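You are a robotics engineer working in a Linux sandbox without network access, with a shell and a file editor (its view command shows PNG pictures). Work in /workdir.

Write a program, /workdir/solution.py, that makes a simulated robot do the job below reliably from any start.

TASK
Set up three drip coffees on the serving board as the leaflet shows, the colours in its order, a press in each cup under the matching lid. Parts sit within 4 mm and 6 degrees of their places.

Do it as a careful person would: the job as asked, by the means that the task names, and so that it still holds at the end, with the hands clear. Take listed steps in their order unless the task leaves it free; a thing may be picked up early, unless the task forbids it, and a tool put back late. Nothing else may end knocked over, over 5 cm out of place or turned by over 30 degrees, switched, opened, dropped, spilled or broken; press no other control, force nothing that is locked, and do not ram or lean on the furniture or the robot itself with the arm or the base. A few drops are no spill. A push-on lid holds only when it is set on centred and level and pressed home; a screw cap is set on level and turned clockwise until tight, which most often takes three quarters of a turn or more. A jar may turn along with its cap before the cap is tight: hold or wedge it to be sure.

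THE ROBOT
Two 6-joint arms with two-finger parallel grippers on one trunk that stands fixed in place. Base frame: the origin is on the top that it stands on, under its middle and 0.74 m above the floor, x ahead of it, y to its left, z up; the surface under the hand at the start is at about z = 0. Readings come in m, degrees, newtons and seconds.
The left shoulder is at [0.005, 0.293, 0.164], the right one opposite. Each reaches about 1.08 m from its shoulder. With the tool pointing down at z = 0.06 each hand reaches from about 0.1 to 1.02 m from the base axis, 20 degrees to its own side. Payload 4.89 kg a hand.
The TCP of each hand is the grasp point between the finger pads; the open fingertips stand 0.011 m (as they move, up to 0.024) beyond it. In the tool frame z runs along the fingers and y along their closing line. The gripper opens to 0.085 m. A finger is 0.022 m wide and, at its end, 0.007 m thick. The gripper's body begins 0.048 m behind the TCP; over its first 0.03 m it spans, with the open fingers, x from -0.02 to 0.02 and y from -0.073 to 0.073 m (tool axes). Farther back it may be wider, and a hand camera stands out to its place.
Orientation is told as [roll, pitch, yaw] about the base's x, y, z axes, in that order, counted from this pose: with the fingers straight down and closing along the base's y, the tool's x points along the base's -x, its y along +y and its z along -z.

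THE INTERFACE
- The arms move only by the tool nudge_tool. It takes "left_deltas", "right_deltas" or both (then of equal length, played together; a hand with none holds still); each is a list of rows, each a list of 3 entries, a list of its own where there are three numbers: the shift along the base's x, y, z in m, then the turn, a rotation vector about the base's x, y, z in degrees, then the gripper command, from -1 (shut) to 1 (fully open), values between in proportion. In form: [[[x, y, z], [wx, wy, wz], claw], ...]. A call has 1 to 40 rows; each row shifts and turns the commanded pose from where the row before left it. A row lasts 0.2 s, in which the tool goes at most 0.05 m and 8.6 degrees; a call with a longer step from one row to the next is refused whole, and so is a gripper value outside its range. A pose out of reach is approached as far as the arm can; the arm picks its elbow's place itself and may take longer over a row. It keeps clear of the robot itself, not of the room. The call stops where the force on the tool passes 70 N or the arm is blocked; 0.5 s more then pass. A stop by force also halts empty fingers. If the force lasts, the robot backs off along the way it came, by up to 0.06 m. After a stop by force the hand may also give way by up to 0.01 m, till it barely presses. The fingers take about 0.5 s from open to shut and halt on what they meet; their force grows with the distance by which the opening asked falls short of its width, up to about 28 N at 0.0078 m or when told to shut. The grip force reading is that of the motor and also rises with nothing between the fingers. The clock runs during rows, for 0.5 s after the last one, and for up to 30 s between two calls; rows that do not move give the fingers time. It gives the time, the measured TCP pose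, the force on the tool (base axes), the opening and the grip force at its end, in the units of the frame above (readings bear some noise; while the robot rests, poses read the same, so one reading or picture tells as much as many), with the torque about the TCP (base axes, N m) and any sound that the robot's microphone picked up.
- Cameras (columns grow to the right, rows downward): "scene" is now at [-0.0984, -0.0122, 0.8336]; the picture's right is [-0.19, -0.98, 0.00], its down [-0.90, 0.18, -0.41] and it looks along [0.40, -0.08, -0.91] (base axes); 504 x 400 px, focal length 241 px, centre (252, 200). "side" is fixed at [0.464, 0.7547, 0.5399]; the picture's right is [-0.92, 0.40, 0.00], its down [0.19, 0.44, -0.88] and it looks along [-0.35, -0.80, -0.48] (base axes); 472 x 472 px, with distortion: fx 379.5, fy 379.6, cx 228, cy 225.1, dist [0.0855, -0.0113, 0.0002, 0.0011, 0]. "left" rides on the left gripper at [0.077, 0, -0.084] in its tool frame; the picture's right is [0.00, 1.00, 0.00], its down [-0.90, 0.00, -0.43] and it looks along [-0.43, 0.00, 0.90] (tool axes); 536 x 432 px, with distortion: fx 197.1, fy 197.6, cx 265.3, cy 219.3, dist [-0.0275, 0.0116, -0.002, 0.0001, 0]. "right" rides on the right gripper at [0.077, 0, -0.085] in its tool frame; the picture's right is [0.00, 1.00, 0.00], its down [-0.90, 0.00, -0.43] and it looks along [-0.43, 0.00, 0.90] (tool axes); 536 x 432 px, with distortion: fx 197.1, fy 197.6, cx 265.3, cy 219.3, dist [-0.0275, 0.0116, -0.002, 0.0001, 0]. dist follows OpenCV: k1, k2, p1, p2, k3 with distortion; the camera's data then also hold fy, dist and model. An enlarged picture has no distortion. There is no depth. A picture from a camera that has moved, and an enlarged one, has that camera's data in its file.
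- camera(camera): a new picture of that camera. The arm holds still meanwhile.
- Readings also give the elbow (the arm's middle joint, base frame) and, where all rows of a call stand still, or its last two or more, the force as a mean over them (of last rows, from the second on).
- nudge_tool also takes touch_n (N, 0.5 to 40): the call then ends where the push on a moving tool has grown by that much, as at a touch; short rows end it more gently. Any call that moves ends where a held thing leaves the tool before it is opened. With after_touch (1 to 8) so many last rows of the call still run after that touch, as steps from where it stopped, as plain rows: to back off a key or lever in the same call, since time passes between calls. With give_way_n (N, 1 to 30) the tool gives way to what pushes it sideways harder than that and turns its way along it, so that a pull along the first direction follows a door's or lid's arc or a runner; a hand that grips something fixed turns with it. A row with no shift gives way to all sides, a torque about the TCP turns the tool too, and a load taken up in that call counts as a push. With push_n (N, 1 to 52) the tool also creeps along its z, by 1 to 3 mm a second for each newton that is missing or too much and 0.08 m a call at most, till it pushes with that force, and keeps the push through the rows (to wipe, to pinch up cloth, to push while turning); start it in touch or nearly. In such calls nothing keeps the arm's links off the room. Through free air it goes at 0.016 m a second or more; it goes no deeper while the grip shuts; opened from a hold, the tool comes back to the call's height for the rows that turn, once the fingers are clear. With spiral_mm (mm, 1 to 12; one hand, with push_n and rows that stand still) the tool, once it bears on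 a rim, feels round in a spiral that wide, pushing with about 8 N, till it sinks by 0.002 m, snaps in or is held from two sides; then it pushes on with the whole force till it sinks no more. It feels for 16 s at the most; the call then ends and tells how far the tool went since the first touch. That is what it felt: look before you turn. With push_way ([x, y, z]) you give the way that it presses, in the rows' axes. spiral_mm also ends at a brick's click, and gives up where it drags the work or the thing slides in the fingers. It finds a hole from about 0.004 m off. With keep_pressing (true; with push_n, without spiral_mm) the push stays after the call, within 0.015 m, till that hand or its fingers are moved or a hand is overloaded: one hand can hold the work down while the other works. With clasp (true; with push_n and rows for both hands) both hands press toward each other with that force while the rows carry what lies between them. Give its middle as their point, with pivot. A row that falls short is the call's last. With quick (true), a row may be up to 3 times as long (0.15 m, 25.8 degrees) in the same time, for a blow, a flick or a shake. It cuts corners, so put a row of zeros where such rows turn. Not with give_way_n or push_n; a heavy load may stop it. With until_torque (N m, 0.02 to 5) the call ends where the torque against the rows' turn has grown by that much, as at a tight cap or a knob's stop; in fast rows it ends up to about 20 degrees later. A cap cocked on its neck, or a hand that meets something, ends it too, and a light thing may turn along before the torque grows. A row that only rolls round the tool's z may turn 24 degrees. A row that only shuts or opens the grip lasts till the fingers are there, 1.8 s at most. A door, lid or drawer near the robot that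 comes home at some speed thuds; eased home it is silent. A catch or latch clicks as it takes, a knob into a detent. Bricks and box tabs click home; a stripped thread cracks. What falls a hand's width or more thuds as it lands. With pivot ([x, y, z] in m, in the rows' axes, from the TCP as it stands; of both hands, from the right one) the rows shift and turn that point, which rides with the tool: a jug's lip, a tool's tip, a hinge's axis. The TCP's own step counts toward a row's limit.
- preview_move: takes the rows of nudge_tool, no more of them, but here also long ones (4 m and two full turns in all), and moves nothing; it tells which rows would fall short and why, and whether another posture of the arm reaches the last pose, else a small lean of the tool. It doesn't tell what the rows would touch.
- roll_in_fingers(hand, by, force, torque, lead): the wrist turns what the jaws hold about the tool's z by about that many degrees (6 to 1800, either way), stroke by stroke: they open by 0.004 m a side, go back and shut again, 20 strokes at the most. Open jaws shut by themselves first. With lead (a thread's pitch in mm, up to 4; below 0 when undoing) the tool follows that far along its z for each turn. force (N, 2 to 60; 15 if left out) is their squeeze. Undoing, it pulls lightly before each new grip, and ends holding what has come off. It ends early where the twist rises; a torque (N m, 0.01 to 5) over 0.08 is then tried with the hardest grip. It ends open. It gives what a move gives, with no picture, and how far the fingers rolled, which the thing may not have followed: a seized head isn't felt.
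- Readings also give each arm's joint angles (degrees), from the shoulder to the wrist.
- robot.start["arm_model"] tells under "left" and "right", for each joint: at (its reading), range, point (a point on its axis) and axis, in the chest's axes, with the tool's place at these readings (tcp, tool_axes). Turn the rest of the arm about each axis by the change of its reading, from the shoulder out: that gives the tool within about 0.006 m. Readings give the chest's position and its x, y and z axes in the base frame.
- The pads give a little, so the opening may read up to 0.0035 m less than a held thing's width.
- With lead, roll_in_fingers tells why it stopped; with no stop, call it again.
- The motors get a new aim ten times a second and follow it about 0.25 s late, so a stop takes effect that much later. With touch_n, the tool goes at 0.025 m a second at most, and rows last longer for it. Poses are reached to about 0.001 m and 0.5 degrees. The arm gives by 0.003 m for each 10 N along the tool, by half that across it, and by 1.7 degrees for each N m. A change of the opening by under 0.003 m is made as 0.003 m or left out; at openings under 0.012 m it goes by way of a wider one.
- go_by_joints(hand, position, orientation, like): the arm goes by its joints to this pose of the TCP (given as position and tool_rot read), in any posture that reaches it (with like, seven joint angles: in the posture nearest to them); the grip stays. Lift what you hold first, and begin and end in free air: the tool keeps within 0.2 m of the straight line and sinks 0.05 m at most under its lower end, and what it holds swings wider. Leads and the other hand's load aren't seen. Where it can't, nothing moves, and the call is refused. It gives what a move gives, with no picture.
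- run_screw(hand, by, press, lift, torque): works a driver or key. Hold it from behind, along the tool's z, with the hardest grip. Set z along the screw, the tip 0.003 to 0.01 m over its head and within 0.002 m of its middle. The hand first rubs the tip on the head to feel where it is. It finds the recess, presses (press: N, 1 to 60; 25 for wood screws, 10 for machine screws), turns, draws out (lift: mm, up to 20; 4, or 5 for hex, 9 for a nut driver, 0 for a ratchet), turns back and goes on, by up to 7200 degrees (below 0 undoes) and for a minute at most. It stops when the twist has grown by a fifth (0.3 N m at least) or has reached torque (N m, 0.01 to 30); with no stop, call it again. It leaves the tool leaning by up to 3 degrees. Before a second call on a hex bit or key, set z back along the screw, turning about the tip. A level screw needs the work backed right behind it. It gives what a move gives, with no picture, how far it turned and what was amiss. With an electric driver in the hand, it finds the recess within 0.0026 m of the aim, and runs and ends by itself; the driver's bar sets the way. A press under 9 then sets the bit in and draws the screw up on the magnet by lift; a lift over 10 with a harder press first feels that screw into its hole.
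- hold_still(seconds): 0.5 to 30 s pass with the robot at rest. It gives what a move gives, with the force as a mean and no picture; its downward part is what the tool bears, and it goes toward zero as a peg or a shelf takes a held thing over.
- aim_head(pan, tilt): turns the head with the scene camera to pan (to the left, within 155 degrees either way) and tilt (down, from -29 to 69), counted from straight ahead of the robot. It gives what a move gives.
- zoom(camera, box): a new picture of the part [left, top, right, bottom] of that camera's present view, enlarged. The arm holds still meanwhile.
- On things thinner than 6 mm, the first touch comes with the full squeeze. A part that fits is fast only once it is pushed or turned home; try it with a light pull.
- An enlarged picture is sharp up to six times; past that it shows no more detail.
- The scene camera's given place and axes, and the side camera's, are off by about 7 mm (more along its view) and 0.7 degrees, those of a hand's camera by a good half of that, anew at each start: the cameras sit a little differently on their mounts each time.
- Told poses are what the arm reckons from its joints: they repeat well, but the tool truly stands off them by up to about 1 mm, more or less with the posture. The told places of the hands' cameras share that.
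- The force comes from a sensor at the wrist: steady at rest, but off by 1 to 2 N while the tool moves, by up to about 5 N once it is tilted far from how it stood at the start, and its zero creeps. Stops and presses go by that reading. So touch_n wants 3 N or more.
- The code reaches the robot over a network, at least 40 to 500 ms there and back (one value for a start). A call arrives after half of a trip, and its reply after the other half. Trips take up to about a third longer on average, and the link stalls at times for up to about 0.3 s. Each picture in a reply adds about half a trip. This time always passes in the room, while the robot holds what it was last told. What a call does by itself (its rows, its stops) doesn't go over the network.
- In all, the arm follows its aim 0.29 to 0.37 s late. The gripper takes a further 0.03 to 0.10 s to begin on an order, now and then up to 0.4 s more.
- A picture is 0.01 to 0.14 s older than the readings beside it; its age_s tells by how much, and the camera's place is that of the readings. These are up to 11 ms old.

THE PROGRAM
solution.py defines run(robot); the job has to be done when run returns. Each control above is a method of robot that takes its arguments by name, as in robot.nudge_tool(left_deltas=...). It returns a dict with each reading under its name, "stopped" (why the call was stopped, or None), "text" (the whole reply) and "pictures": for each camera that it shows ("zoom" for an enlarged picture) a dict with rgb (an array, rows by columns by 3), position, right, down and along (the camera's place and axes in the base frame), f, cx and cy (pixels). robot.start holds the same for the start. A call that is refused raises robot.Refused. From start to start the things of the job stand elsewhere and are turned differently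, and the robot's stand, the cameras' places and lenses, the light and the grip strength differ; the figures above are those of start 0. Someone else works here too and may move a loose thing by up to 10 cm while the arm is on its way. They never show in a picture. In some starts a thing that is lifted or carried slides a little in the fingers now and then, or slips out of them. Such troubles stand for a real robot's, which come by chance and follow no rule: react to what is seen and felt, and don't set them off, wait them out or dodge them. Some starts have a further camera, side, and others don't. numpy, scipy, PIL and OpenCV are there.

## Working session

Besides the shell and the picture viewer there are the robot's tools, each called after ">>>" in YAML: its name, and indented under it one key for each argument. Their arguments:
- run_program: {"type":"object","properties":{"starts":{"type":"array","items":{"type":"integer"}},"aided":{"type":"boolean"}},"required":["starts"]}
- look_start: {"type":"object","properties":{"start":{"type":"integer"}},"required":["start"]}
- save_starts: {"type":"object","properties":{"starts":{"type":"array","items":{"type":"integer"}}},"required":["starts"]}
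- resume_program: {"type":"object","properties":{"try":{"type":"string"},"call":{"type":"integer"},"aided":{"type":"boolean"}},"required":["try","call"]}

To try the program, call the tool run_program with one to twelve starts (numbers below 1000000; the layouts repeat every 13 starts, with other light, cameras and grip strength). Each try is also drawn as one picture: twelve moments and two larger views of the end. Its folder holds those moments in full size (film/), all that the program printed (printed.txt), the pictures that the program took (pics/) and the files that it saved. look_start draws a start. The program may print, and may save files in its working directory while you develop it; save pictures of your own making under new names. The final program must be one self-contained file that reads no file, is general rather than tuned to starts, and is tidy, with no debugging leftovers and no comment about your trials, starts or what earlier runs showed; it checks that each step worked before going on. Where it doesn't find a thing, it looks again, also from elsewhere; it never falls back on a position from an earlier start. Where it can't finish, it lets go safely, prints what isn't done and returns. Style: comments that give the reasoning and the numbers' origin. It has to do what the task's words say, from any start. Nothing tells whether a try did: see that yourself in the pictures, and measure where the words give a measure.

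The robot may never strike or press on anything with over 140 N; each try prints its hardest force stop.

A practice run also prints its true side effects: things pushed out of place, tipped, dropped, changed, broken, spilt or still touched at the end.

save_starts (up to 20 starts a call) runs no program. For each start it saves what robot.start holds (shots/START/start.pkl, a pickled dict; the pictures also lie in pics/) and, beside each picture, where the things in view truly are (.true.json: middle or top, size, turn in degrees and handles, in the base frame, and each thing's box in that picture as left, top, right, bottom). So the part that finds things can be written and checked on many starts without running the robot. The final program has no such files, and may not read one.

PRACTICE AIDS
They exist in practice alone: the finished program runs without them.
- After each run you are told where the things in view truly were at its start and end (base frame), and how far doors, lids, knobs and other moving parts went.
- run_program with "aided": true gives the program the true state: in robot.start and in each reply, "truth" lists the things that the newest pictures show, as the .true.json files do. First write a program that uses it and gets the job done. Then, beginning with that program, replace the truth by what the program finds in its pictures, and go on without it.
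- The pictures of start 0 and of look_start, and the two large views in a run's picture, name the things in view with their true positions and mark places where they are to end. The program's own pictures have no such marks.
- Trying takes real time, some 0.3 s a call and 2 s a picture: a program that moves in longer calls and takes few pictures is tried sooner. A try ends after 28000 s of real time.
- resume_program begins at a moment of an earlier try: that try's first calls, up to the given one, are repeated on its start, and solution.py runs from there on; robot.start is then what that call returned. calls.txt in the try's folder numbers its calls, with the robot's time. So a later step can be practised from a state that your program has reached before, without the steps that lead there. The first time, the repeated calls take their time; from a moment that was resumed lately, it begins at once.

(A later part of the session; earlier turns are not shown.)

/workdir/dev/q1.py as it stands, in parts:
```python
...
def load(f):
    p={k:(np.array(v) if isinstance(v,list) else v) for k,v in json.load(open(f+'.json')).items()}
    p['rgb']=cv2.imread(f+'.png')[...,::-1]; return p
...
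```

>>> run_program:
  starts: [6,8,1]
  aided: true

```text
start 6: the program ran to its end; ended at 208 s after 122 calls; force stops 0; side effects: none; picture: runs/013_start6/film.png
truly, at the start (base frame, m): serving board middle [0.286, 0.026, 0.01], turned -94.0 degrees; coffee glass middle [0.441, 0.322, 0.039], turned 2.0 degrees; gold phin cup middle [0.411, 0.205, 0.032], turned 172.0 degrees; phin press middle [0.328, -0.227, 0.023], turned -146.0 degrees; gold phin lid middle [0.137, -0.011, 0.019], turned 50.0 degrees; coffee glass middle [0.151, 0.122, 0.039], turned -63.0 degrees; black phin cup middle [0.296, 0.4, 0.032], turned -150.0 degrees; phin press middle [0.276, -0.366, 0.023], turned -149.0 degrees; black phin lid middle [0.427, -0.24, 0.019], turned 116.0 degrees; coffee glass middle [0.161, 0.287, 0.039], turned 135.0 degrees; red phin cup middle [0.426, 0.092, 0.032], turned 87.0 degrees; phin press middle [0.324, -0.528, 0.023], turned 72.0 degrees; red phin lid middle [0.384, -0.418, 0.019], turned 53.0 degrees; sugar pot middle [0.465, -0.09, 0.031], turned -125.0 degrees; leaflet middle [0.642, 0.027, 0.133], turned -91.0 degrees
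truly, at the end (base frame, m): serving board middle [0.286, 0.026, 0.01], turned -94.0 degrees; coffee glass middle [0.441, 0.322, 0.039], turned 2.0 degrees; gold phin cup middle [0.411, 0.205, 0.032], turned 172.0 degrees; phin press middle [0.328, -0.227, 0.023], turned -146.0 degrees; gold phin lid middle [0.137, -0.011, 0.019], turned 50.0 degrees; coffee glass middle [0.126, -0.291, 0.039], turned -45.0 degrees; black phin cup middle [0.296, 0.4, 0.032], turned -150.0 degrees; phin press middle [0.276, -0.366, 0.023], turned -149.0 degrees; black phin lid middle [0.427, -0.24, 0.019], turned 116.0 degrees; coffee glass middle [0.161, 0.287, 0.039], turned 135.0 degrees; red phin cup middle [0.426, 0.092, 0.032], turned 87.0 degrees; phin press middle [0.324, -0.528, 0.023], turned 72.0 degrees; red phin lid middle [0.384, -0.418, 0.019], turned 53.0 degrees; sugar pot middle [0.465, -0.09, 0.031], turned -125.0 degrees; leaflet middle [0.642, 0.027, 0.133], turned -91.0 degrees
right glass r 0.145 over at -25.0 start heading 49.5
lift -55.4 free lateral 0.14 ahead -0.034 moved [0. 0.] 0
lift -40.4 free lateral 0.14 ahead -0.035 moved [0. 0.] 0
lift -26.2 free lateral 0.14 ahead -0.035 moved [0. 0.] 0
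lift -15.1 hit lateral 0.14 ahead 0.035 moved [ 2. -1.] 0
lift 1.2 hit lateral 0.138 ahead 0.042 moved [0. 0.] 0
lift 17.8 hit lateral 0.14 ahead 0.037 moved [ 3. -1.] 0

start 8: the program ran to its end; ended at 289 s after 217 calls; force stops 0; side effects: none; picture: runs/013_start8/film.png
truly, at the start (base frame, m): serving board middle [0.262, -0.103, 0.01], turned -91.0 degrees; coffee glass middle [0.49, 0.273, 0.039], turned -114.0 degrees; gold phin cup middle [0.289, 0.39, 0.032], turned 45.0 degrees; phin press middle [0.133, -0.267, 0.023], turned -1.0 degrees; gold phin lid middle [0.168, -0.518, 0.019], turned 125.0 degrees; coffee glass middle [0.15, 0.326, 0.039], turned -119.0 degrees; black phin cup middle [0.109, 0.115, 0.032], turned -13.0 degrees; phin press middle [0.203, -0.416, 0.023], turned 158.0 degrees; black phin lid middle [0.383, -0.065, 0.019], turned 20.0 degrees; coffee glass middle [0.415, 0.091, 0.039], turned -81.0 degrees; red phin cup middle [0.109, -0.074, 0.032], turned 171.0 degrees; phin press middle [0.42, -0.271, 0.023], turned -62.0 degrees; red phin lid middle [0.367, -0.539, 0.019], turned -166.0 degrees; sugar pot middle [0.416, -0.15, 0.031], turned 175.0 degrees; leaflet middle [0.623, -0.001, 0.133], turned -84.0 degrees; burner ear middle [0.241, -1.126, 0.05], turned 90.0 degrees
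truly, at the end (base frame, m): serving board middle [0.262, -0.103, 0.01], turned -91.0 degrees; coffee glass middle [0.49, 0.273, 0.039], turned -114.0 degrees; gold phin cup middle [0.289, 0.39, 0.032], turned 45.0 degrees; phin press middle [0.133, -0.267, 0.023], turned -1.0 degrees; gold phin lid middle [0.168, -0.518, 0.019], turned 125.0 degrees; coffee glass middle [0.155, 0.33, 0.039], turned -116.0 degrees; black phin cup middle [0.109, 0.115, 0.032], turned -13.0 degrees; phin press middle [0.203, -0.416, 0.023], turned 158.0 degrees; black phin lid middle [0.383, -0.065, 0.019], turned 20.0 degrees; coffee glass middle [0.182, -0.341, 0.039], turned -73.0 degrees; red phin cup middle [0.109, -0.074, 0.032], turned 171.0 degrees; phin press middle [0.42, -0.271, 0.023], turned -62.0 degrees; red phin lid middle [0.367, -0.539, 0.019], turned -166.0 degrees; sugar pot middle [0.416, -0.15, 0.031], turned 175.0 degrees
left glass r 0.13 over at 43.8 start heading -33.5
the left hand was stopped: out of reach
lift -55.2 free lateral 0.13 ahead 0.011 moved [0. 0.] 0
lift -48.8 free lateral 0.126 ahead -0.032 moved [0. 0.] 0
lift -33.5 free lateral 0.126 ahead -0.032 moved [0. 0.] 0
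lift -20.7 free lateral 0.126 ahead -0.032 moved [0. 0.] 0
lift -15.2 hit lateral 0.126 ahead 0.031 moved [3. 2.] 0
lift -9.8 hit lateral 0.126 ahead 0.035 moved [2. 2.] 0
right glass r 0.144 over at -54.9 start heading 19.5
the right hand was stopped: out of reach
lift -55.2 free lateral 0.139 ahead 0.04 moved [0. 0.] 0
lift -40.1 free lateral 0.14 ahead -0.035 moved [0. 0.] 0
lift -26.2 free lateral 0.14 ahead -0.035 moved [0. 0.] 0
lift -14.9 hit lateral 0.14 ahead 0.035 moved [ 2. -2.] 0
lift 1.1 hit lateral 0.138 ahead 0.042 moved [0. 0.] 0
lift 17.8 hit lateral 0.14 ahead 0.038 moved [ 2. -2.] 0

start 1: the program crashed; ended at 155 s after 112 calls; force stops 0; side effects: none; picture: runs/013_start1/film.png
truly, at the start (base frame, m): serving board middle [0.15, 0.077, 0.01], turned 94.0 degrees; coffee glass middle [0.298, 0.325, 0.039], turned -6.0 degrees; gold phin cup middle [0.416, 0.367, 0.032], turned 37.0 degrees; phin press middle [0.163, -0.344, 0.023], turned -100.0 degrees; gold phin lid middle [0.053, -0.189, 0.019], turned 90.0 degrees; coffee glass middle [0.189, 0.353, 0.039], turned 135.0 degrees; black phin cup middle [0.394, 0.523, 0.032], turned 0.0 degrees; phin press middle [0.309, -0.233, 0.023], turned -67.0 degrees; black phin lid middle [0.457, -0.175, 0.019], turned -53.0 degrees; coffee glass middle [0.26, 0.52, 0.039], turned 47.0 degrees; red phin cup middle [0.307, 0.175, 0.032], turned -151.0 degrees; phin press middle [0.388, -0.276, 0.023], turned 80.0 degrees; red phin lid middle [0.318, -0.43, 0.019], turned -10.0 degrees; sugar pot middle [0.306, -0.07, 0.031], turned -39.0 degrees; leaflet middle [0.62, 0.087, 0.133], turned -90.0 degrees
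truly, at the end (base frame, m): serving board middle [0.15, 0.077, 0.01], turned 94.0 degrees; coffee glass middle [0.318, 0.422, 0.039], turned -3.0 degrees; gold phin cup middle [0.416, 0.367, 0.032], turned 37.0 degrees; phin press middle [0.163, -0.344, 0.023], turned -100.0 degrees; gold phin lid middle [0.053, -0.189, 0.019], turned 90.0 degrees; coffee glass middle [0.192, 0.358, 0.039], turned 137.0 degrees; black phin cup middle [0.394, 0.523, 0.032], turned 0.0 degrees; phin press middle [0.309, -0.233, 0.023], turned -67.0 degrees; black phin lid middle [0.457, -0.175, 0.019], turned -53.0 degrees; coffee glass middle [0.26, 0.52, 0.039], turned 47.0 degrees; red phin cup middle [0.307, 0.175, 0.032], turned -151.0 degrees; phin press middle [0.388, -0.276, 0.023], turned 80.0 degrees; red phin lid middle [0.318, -0.43, 0.019], turned -10.0 degrees; sugar pot middle [0.306, -0.07, 0.031], turned -39.0 degrees; leaflet middle [0.62, 0.087, 0.133], turned -90.0 degrees
left glass r 0.145 over at 62.6 start heading 14.9
the left hand was stopped: out of reach
lift -55.4 free lateral 0.134 ahead 0.057 moved [0. 0.] 0
lift -48.7 free lateral 0.141 ahead -0.034 moved [0. 0.] 0
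lift -33.4 free lateral 0.141 ahead -0.035 moved [0. 0.] 0
lift -20.6 free lateral 0.141 ahead -0.035 moved [0. 0.] 0
lift -15.1 hit lateral 0.141 ahead 0.036 moved [1. 1.] 0
lift -9.7 hit lateral 0.141 ahead 0.037 moved [2. 4.] 0
Traceback (most recent call last):
  File "solution.py", line 751, in run
    J.transfer(plans[0],at_height(q,0),None)
    ~~~~~~~~~~^^^^^^^^^^^^^^^^^^^^^^^^^^^^^^
  File "solution.py", line 652, in transfer
    if abs(h.width-spec.width)>0.004: h.set_opening(spec.open_to_take); h.go(h.aim[0]+0.1*UP); raise Setback('width')
                                                                                               ^^^^^^^^^^^^^^^^^^^^^^
<run_path>.Setback: width
```

```bash
cd /workdir && cat > dev/data.py <<'EOF'
import pickle,json,cv2,numpy as np,glob,os
RUNS={0:'runs/010_start0',**{s:f'runs/011_start{s}' for s in range(1,13)}}
def calls(run): return pickle.load(open(f'/workdir/{run}/calls.pkl','rb'))
def pic(run,c):
    (cam,p),=c['pics'].items(); p=dict(p)
    p['rgb']=np.ascontiguousarray(cv2.imread(f"/workdir/{run}/pics/{c['n']:03d}_{cam}.png")[...,::-1]); return p
def tagged(run,tag):
    return [c for c in calls(run) if c['pics'] and c['name'] in('camera','zoom') and (c['tag']==tag or (isinstance(c['tag'],tuple) and c['tag'][0]==tag))]
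def tile(ims,n,size=None):
    if size: ims=[cv2.resize(i,None,fx=size/max(i.shape[:2]),fy=size/max(i.shape[:2]),interpolation=cv2.INTER_AREA) for i in ims]
    h=max(i.shape[0] for i in ims); w=max(i.shape[1] for i in ims)
    rows=(len(ims)+n-1)//n
    o=np.zeros((rows*h,n*w,3),np.uint8)
    for k,i in enumerate(ims): o[k//n*h:k//n*h+i.shape[0],k%n*w:k%n*w+i.shape[1]]=i
    return o
def show(ims,n,size=None): cv2.imwrite('/workdir/view/m.png',tile(ims,n,size)[...,::-1])
EOF
python3 -c "
import sys; sys.path.insert(0,'dev')
from data import *
ims=[]
for s in (3,11):
    r=RUNS[s]
    ims+=[pic(r,c)['rgb'] for c in tagged(r,'scene')+tagged(r,'tile')+tagged(r,'leaflet')]
show(ims,4)
c=tagged(r,'tile')[0]; print({k:v for k,v in c['pics']['zoom'].items()}, c['args'], pic(r,c)['rgb'].shape)
"
```

```text
[ WARN:0@0.053] global loadsave.cpp:275 findDecoder imread_('/workdir/runs/011_start3/pics/008_scene.png'): can't open/read file: check file path/integrity
Traceback (most recent call last):
  File "<string>", line 7, in <module>
    ims+=[pic(r,c)['rgb'] for c in tagged(r,'scene')+tagged(r,'tile')+tagged(r,'leaflet')]
          ~~~^^^^^
  File "/workdir/dev/data.py", line 6, in pic
    p['rgb']=np.ascontiguousarray(cv2.imread(f"/workdir/{run}/pics/{c['n']:03d}_{cam}.png")[...,::-1]); return p
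                                  ~~~~~~~~~~~~~~~~~~~~~~~~~~~~~~~~~~~~~~~~~~~~~~~~~~~~~~~~~^^^^^^^^^^
TypeError: 'NoneType' object is not subscriptable
```

View /workdir/view/m.png

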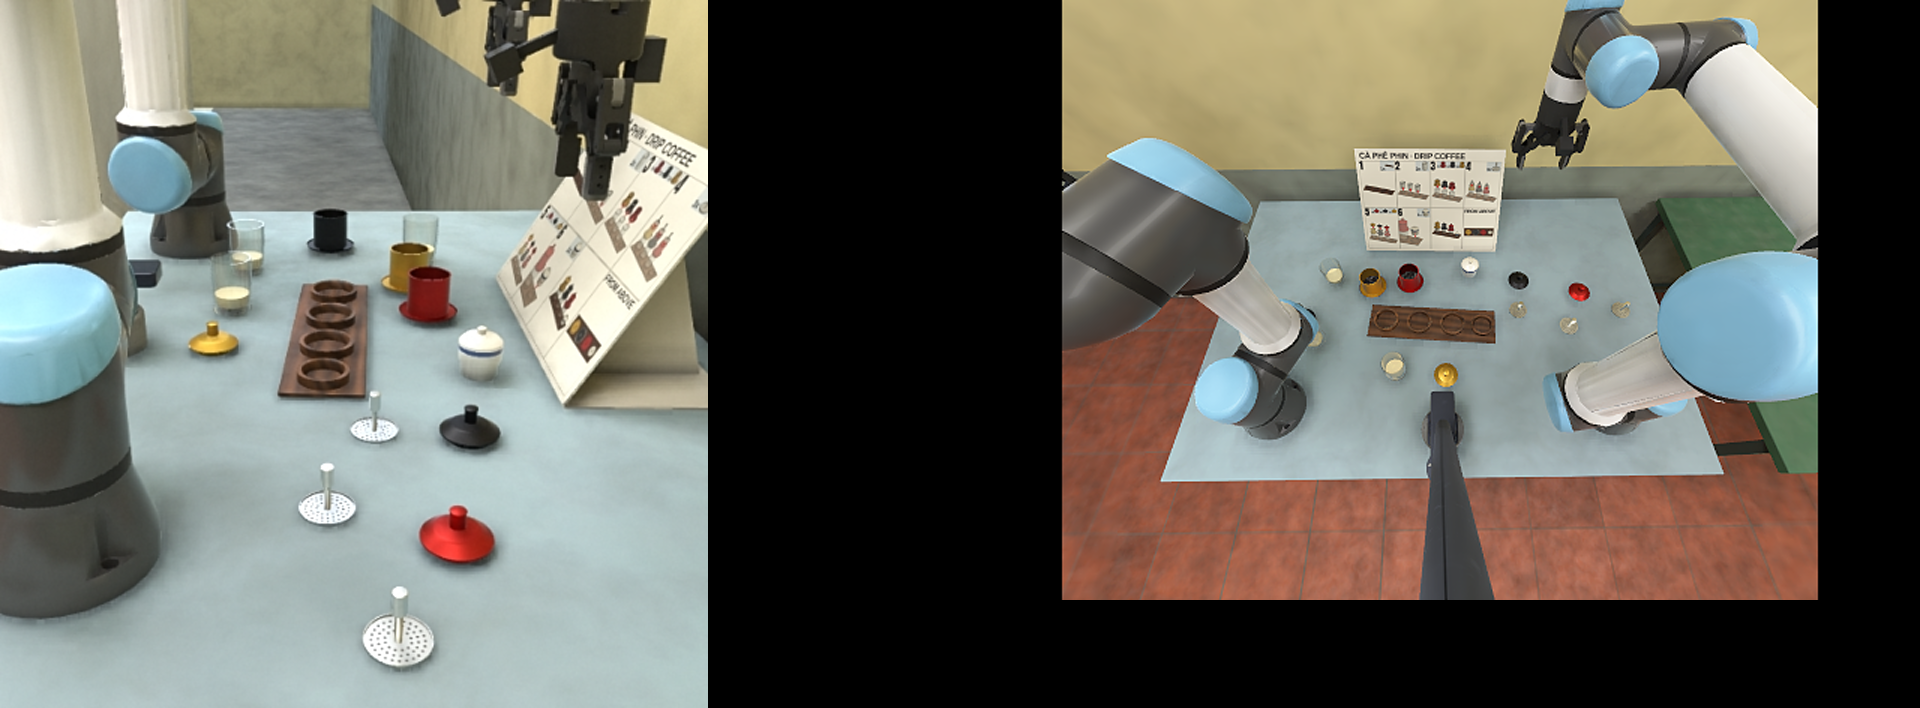

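```bash
cd /workdir && ls runs/011_start3/pics | head -40 | tr '\n' ' '; ls runs/011_start3/pics | wc -l;  head -20 runs/011_start3/calls.txt | tr '\n' ';'; python3 -c "
import sys; sys.path.insert(0,'dev')
from data import *
for c in calls(RUNS[3])[:25]: print(c['n'],c['name'],c['tag'],list(c['pics']))
print(sum(1 for c in calls(RUNS[3]) if c['pics']))
"; cat runs/011_start3/pics/009*.json
```

```text
000_left.json 000_left.png 000_right.json 000_right.png 000_scene.json 000_scene.png 000_side.json 000_side.png 010_scene.json 010_scene.png 011_zoom.json 011_zoom.png 012_zoom.json 012_zoom.png 013_zoom.json 013_zoom.png 014_zoom.json 014_zoom.png 015_zoom.json 015_zoom.png 016_zoom.json 016_zoom.png 017_zoom.json 017_zoom.png 021_left.json 021_left.png 024_left.json 024_left.png 028_left.json 028_left.png 031_left.json 031_left.png 034_zoom.json 034_zoom.png 044_left.json 044_left.png 045_zoom.json 045_zoom.png 047_zoom.json 047_zoom.png 206
1 1.9 s nudge_tool;2 3.7 s nudge_tool;3 3.8 s preview_move;4 10.9 s nudge_tool;5 11.1 s preview_move;6 15.6 s nudge_tool;7 16.9 s aim_head;8 17.0 s camera;9 17.2 s zoom;10 17.3 s zoom;11 17.5 s zoom;12 17.7 s zoom;13 17.9 s zoom;14 18.1 s zoom;15 18.3 s zoom;16 18.7 s preview_move;17 27.1 s nudge_tool;18 27.2 s camera;19 27.4 s preview_move;20 30.9 s nudge_tool;1 nudge_tool None []
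2 nudge_tool None []
3 preview_move None []
4 nudge_tool None []
5 preview_move None []
6 nudge_tool None []
7 aim_head None []
8 camera scene ['scene']
9 zoom tile ['zoom']
10 zoom tile ['zoom']
11 zoom tile ['zoom']
12 zoom tile ['zoom']
13 zoom tile ['zoom']
14 zoom tile ['zoom']
15 zoom leaflet ['zoom']
16 preview_move None []
17 nudge_tool None []
18 camera calib ['left']
19 preview_move None []
20 nudge_tool None []
21 camera calib ['left']
22 preview_move None []
23 nudge_tool None []
24 camera calib ['left']
25 preview_move None []
99cat: 'runs/011_start3/pics/009*.json': No such file or directory
```

```bash
cd /workdir && python3 - <<'EOF'
import re
s=open('dev/data.py').read()
s=s.replace("""def calls(run): return pickle.load(open(f'/workdir/{run}/calls.pkl','rb'))""","""import functools
@functools.lru_cache(4)
def calls(run):
    C=pickle.load(open(f'/workdir/{run}/calls.pkl','rb'))
    F=[f for f in sorted(glob.glob(f'/workdir/{run}/pics/*.png'),key=lambda f:int(os.path.basename(f).split('_')[0])) if not os.path.basename(f).startswith('000')]
    P=[c for c in C if c['pics']]
    assert len(F)==len(P),(run,len(F),len(P))
    for c,f in zip(P,F): c['file']=f
    return C""")
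s=s.replace("""cv2.imread(f"/workdir/{run}/pics/{c['n']:03d}_{cam}.png")""","cv2.imread(c['file'])")
open('dev/data.py','w').write(s)
EOF
python3 -c "
import sys; sys.path.insert(0,'dev')
from data import *
ims=[]
for s in (3,11):
    r=RUNS[s]
    ims+=[pic(r,c)['rgb'] for c in tagged(r,'scene')+tagged(r,'tile')+tagged(r,'leaflet')]
show(ims,4)
c=tagged(r,'tile')[0]; print({k:v for k,v in c['pics']['zoom'].items()}, c['args'], pic(r,c)['rgb'].shape)
for s in RUNS: print(s,len(calls(RUNS[s])),end='; ')
"
```

```text
{'position': array([-0.0918,  0.    ,  0.8381]), 'right': array([ 0.0011, -1.    ,  0.    ]), 'down': array([-0.8827, -0.001 , -0.4699]), 'along': array([ 4.699e-01,  5.000e-04, -8.827e-01]), 'f': 660.7, 'cx': -126.7, 'cy': 31.5, 'age_s': 0.123} {'camera': 'scene', 'box': [296, 206, 471, 311]} (400, 504, 3)
0 286; 1 314; 2 106; 3 333; 4 278; 5 298; 6 4; 7 285; 8 303; 9 286; 10 291; 11 287; 12 294; 
```

View /workdir/view/m.png

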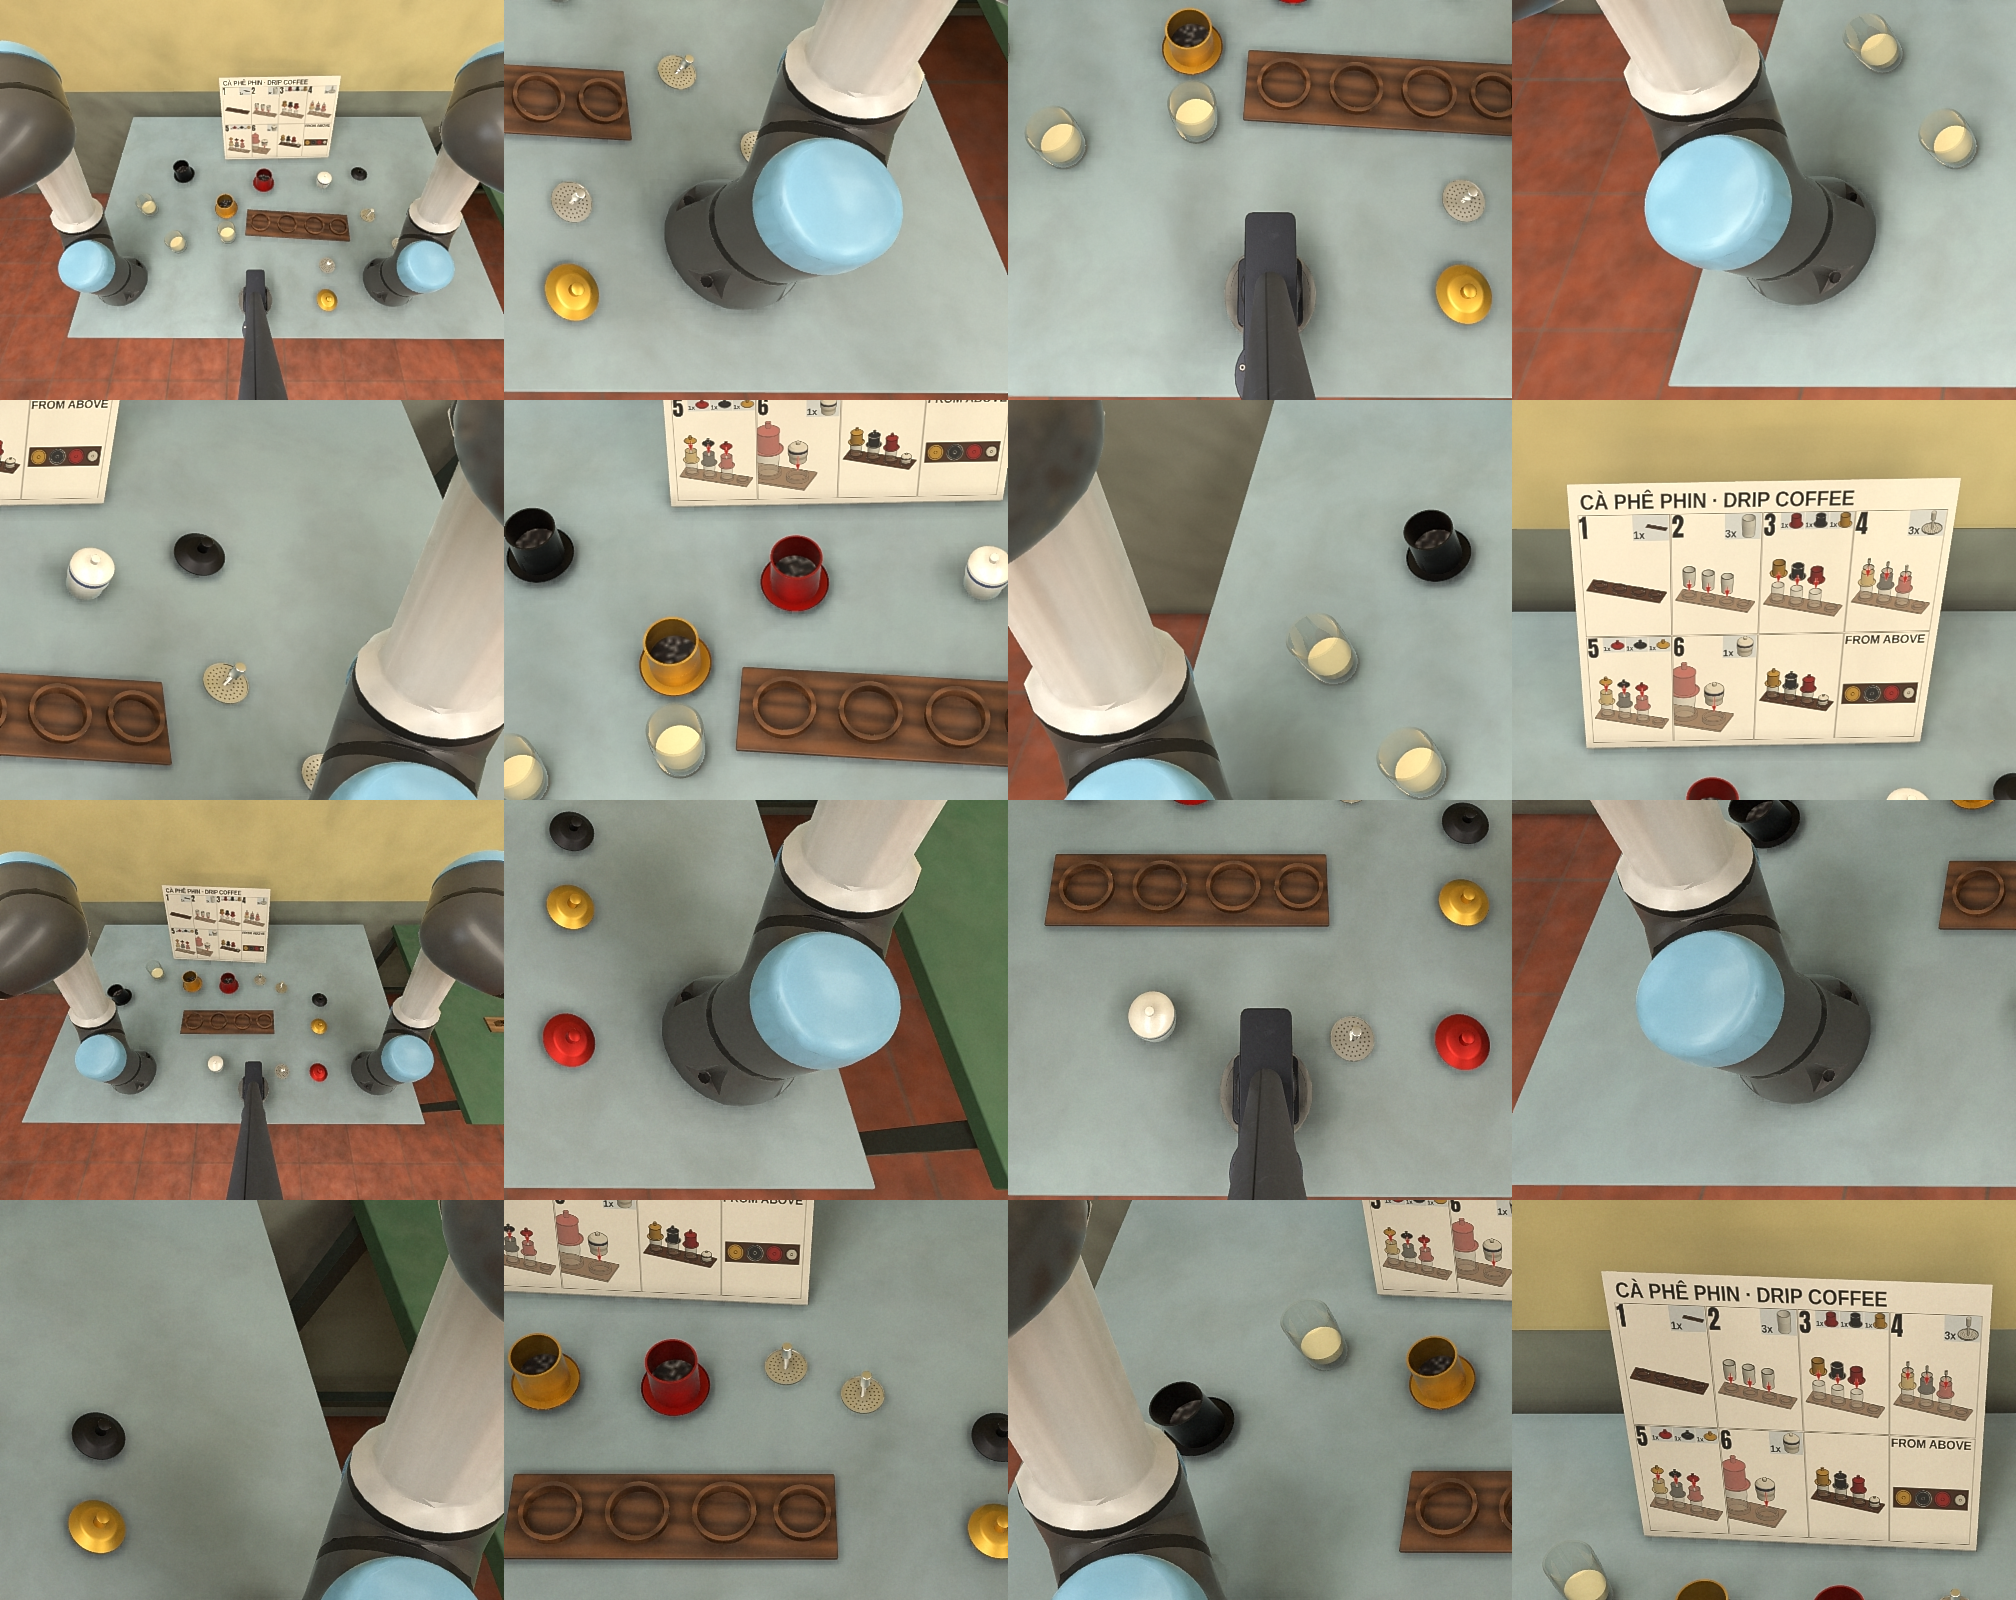

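```bash
cd /workdir && python3 -c "
import sys; sys.path.insert(0,'dev')
from data import *
ims=[]
r=RUNS[5]
for k in ('glass','black cup','press','gold lid','pot'):
    for t in ('hover','near','target','held','after'):
        c=[c for c in tagged(r,t) if c['tag'][1]==k][-1 if k=='press' else 0]; ims.append(pic(r,c)['rgb'])
show(ims,5,400)
"
```

```text
(no output)
```

View /workdir/view/m.png

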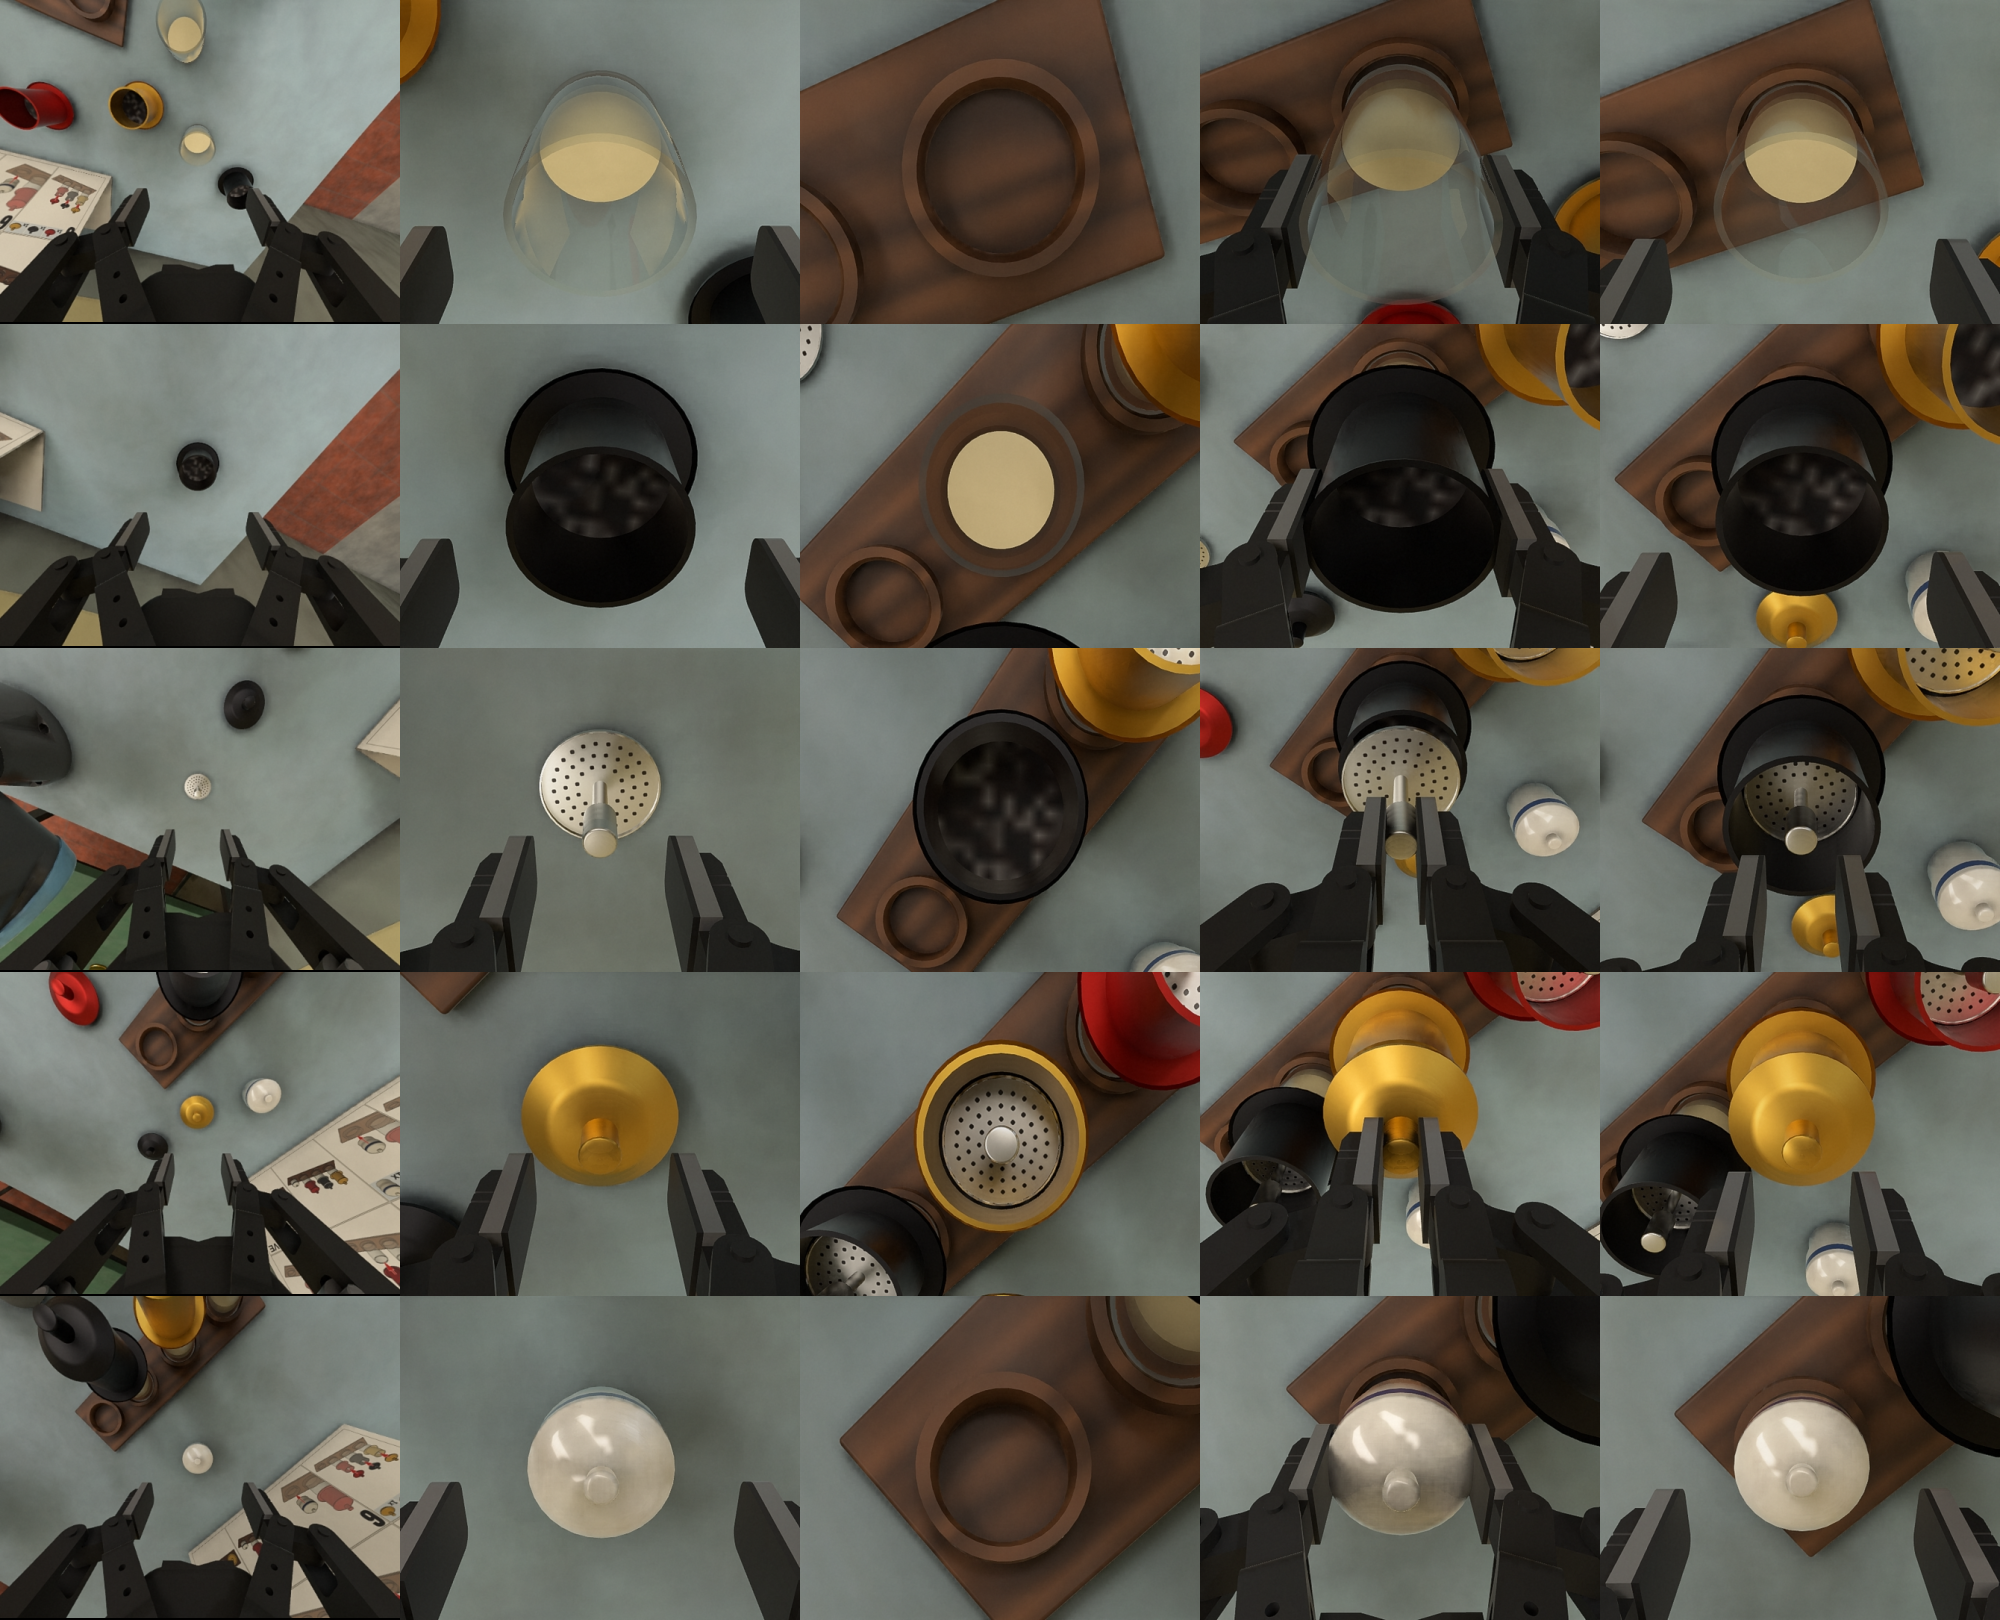

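```bash
cd /workdir && python3 -c "
import sys; sys.path.insert(0,'dev')
from data import *
ims=[]
for s in RUNS:
    if s==6: continue
    r=RUNS[s]
    ims+=[pic(r,c)['rgb'][60:380] for c in tagged(r,'leaflet')]
show(ims,4,440)
"; python3 -c "
import json,glob
for f in glob.glob('/workdir/shots/1/pics/*scene.true.json'): d=json.load(open(f)); print([k for k in d]); print(d['things'][0], d['things'][-1])"
```

```text
['time_s', 'things']
{'name': 'serving board', 'centre': [0.15, 0.077, 0.01], 'size': [0.36, 0.1, 0.02], 'yaw': 94.0, 'tilt': 0, 'foot_top_z': [0.0, 0.02], 'box': [199, 206, 290, 233]} {'name': 'leaflet', 'centre': [0.62, 0.087, 0.133], 'size': [0.42, 0.193, 0.265], 'yaw': -90.0, 'tilt': 0, 'foot_top_z': [0.0, 0.265], 'box': [200, 64, 310, 147]}
```

View /workdir/view/m.png

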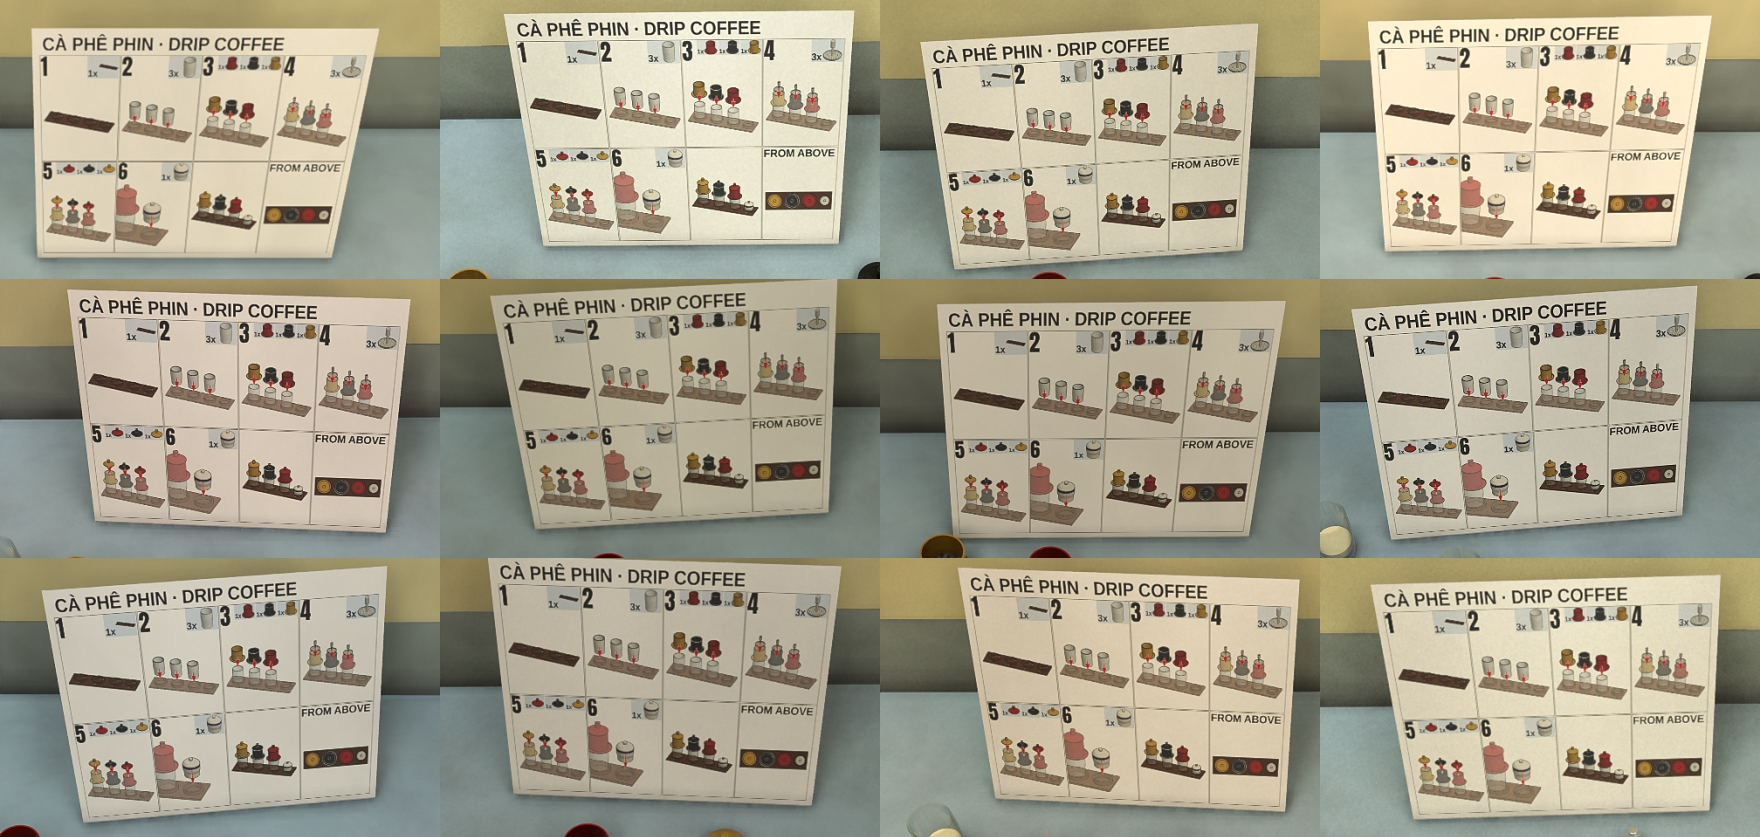

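>>> look_start:
  start: 1

```text
time_s: 0.0
left_position: [0.6375, 0.4349, 0.2651]
left_tool_rot: [0.0, 0.0, 0.0]
left_contact_force: [0.0, 0.0, 0.0]
left_wrist_torque: [0.0, 0.0, 0.0]
left_grip_width: 0.0853
left_finger_force: 0.0
left_joint angles: [-14.9, 10.5, 0.0, 90.6, 101.0, 90.0, -14.9]
left_elbow: [0.136, 0.4331, 0.582]
right_position: [0.5488, -0.1146, 0.3215]
right_tool_rot: [0.0, 0.1, 0.0]
right_contact_force: [0.0, 0.0, 0.0]
right_wrist_torque: [0.0, 0.0, 0.0]
right_grip_width: 0.0853
right_finger_force: 0.0
right_joint angles: [18.6, 9.4, 0.0, 83.5, 92.8, 90.0, 18.5]
right_elbow: [0.1239, -0.3911, 0.5831]
chest position: [0.0001, 0.0001, 0.1641]
chest axes: [[1.0, 0.0, 0.0], [0.0, 1.0, 0.0], [0.0, 0.0, 1.0]]
head pan, tilt: [5.8, 67.5]
pictures: runs/014_start1/pics/000_scene.png, runs/014_start1/pics/000_right.png, runs/014_start1/pics/000_left.png, runs/014_start1/pics/000_side.png
```

View /workdir/runs/014_start1/pics/000_scene.png

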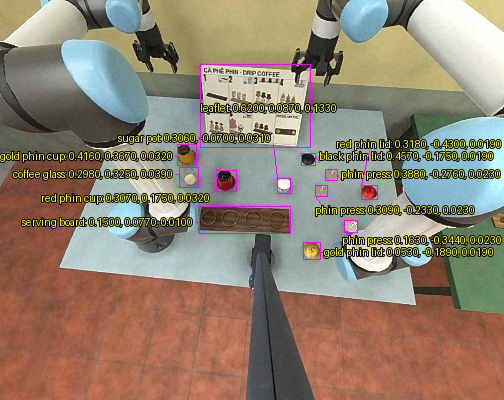

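```bash
cd /workdir && ls runs/014_start1 runs/014_start1/pics; python3 -c "
import cv2
a=cv2.imread('runs/011_start1/film.png'); print(a.shape)"
```

```text
runs/014_start1:
pics

runs/014_start1/pics:
000_left.json
000_left.png
000_right.json
000_right.png
000_scene.json
000_scene.png
000_side.json
000_side.png
(1000, 1280, 3)
```

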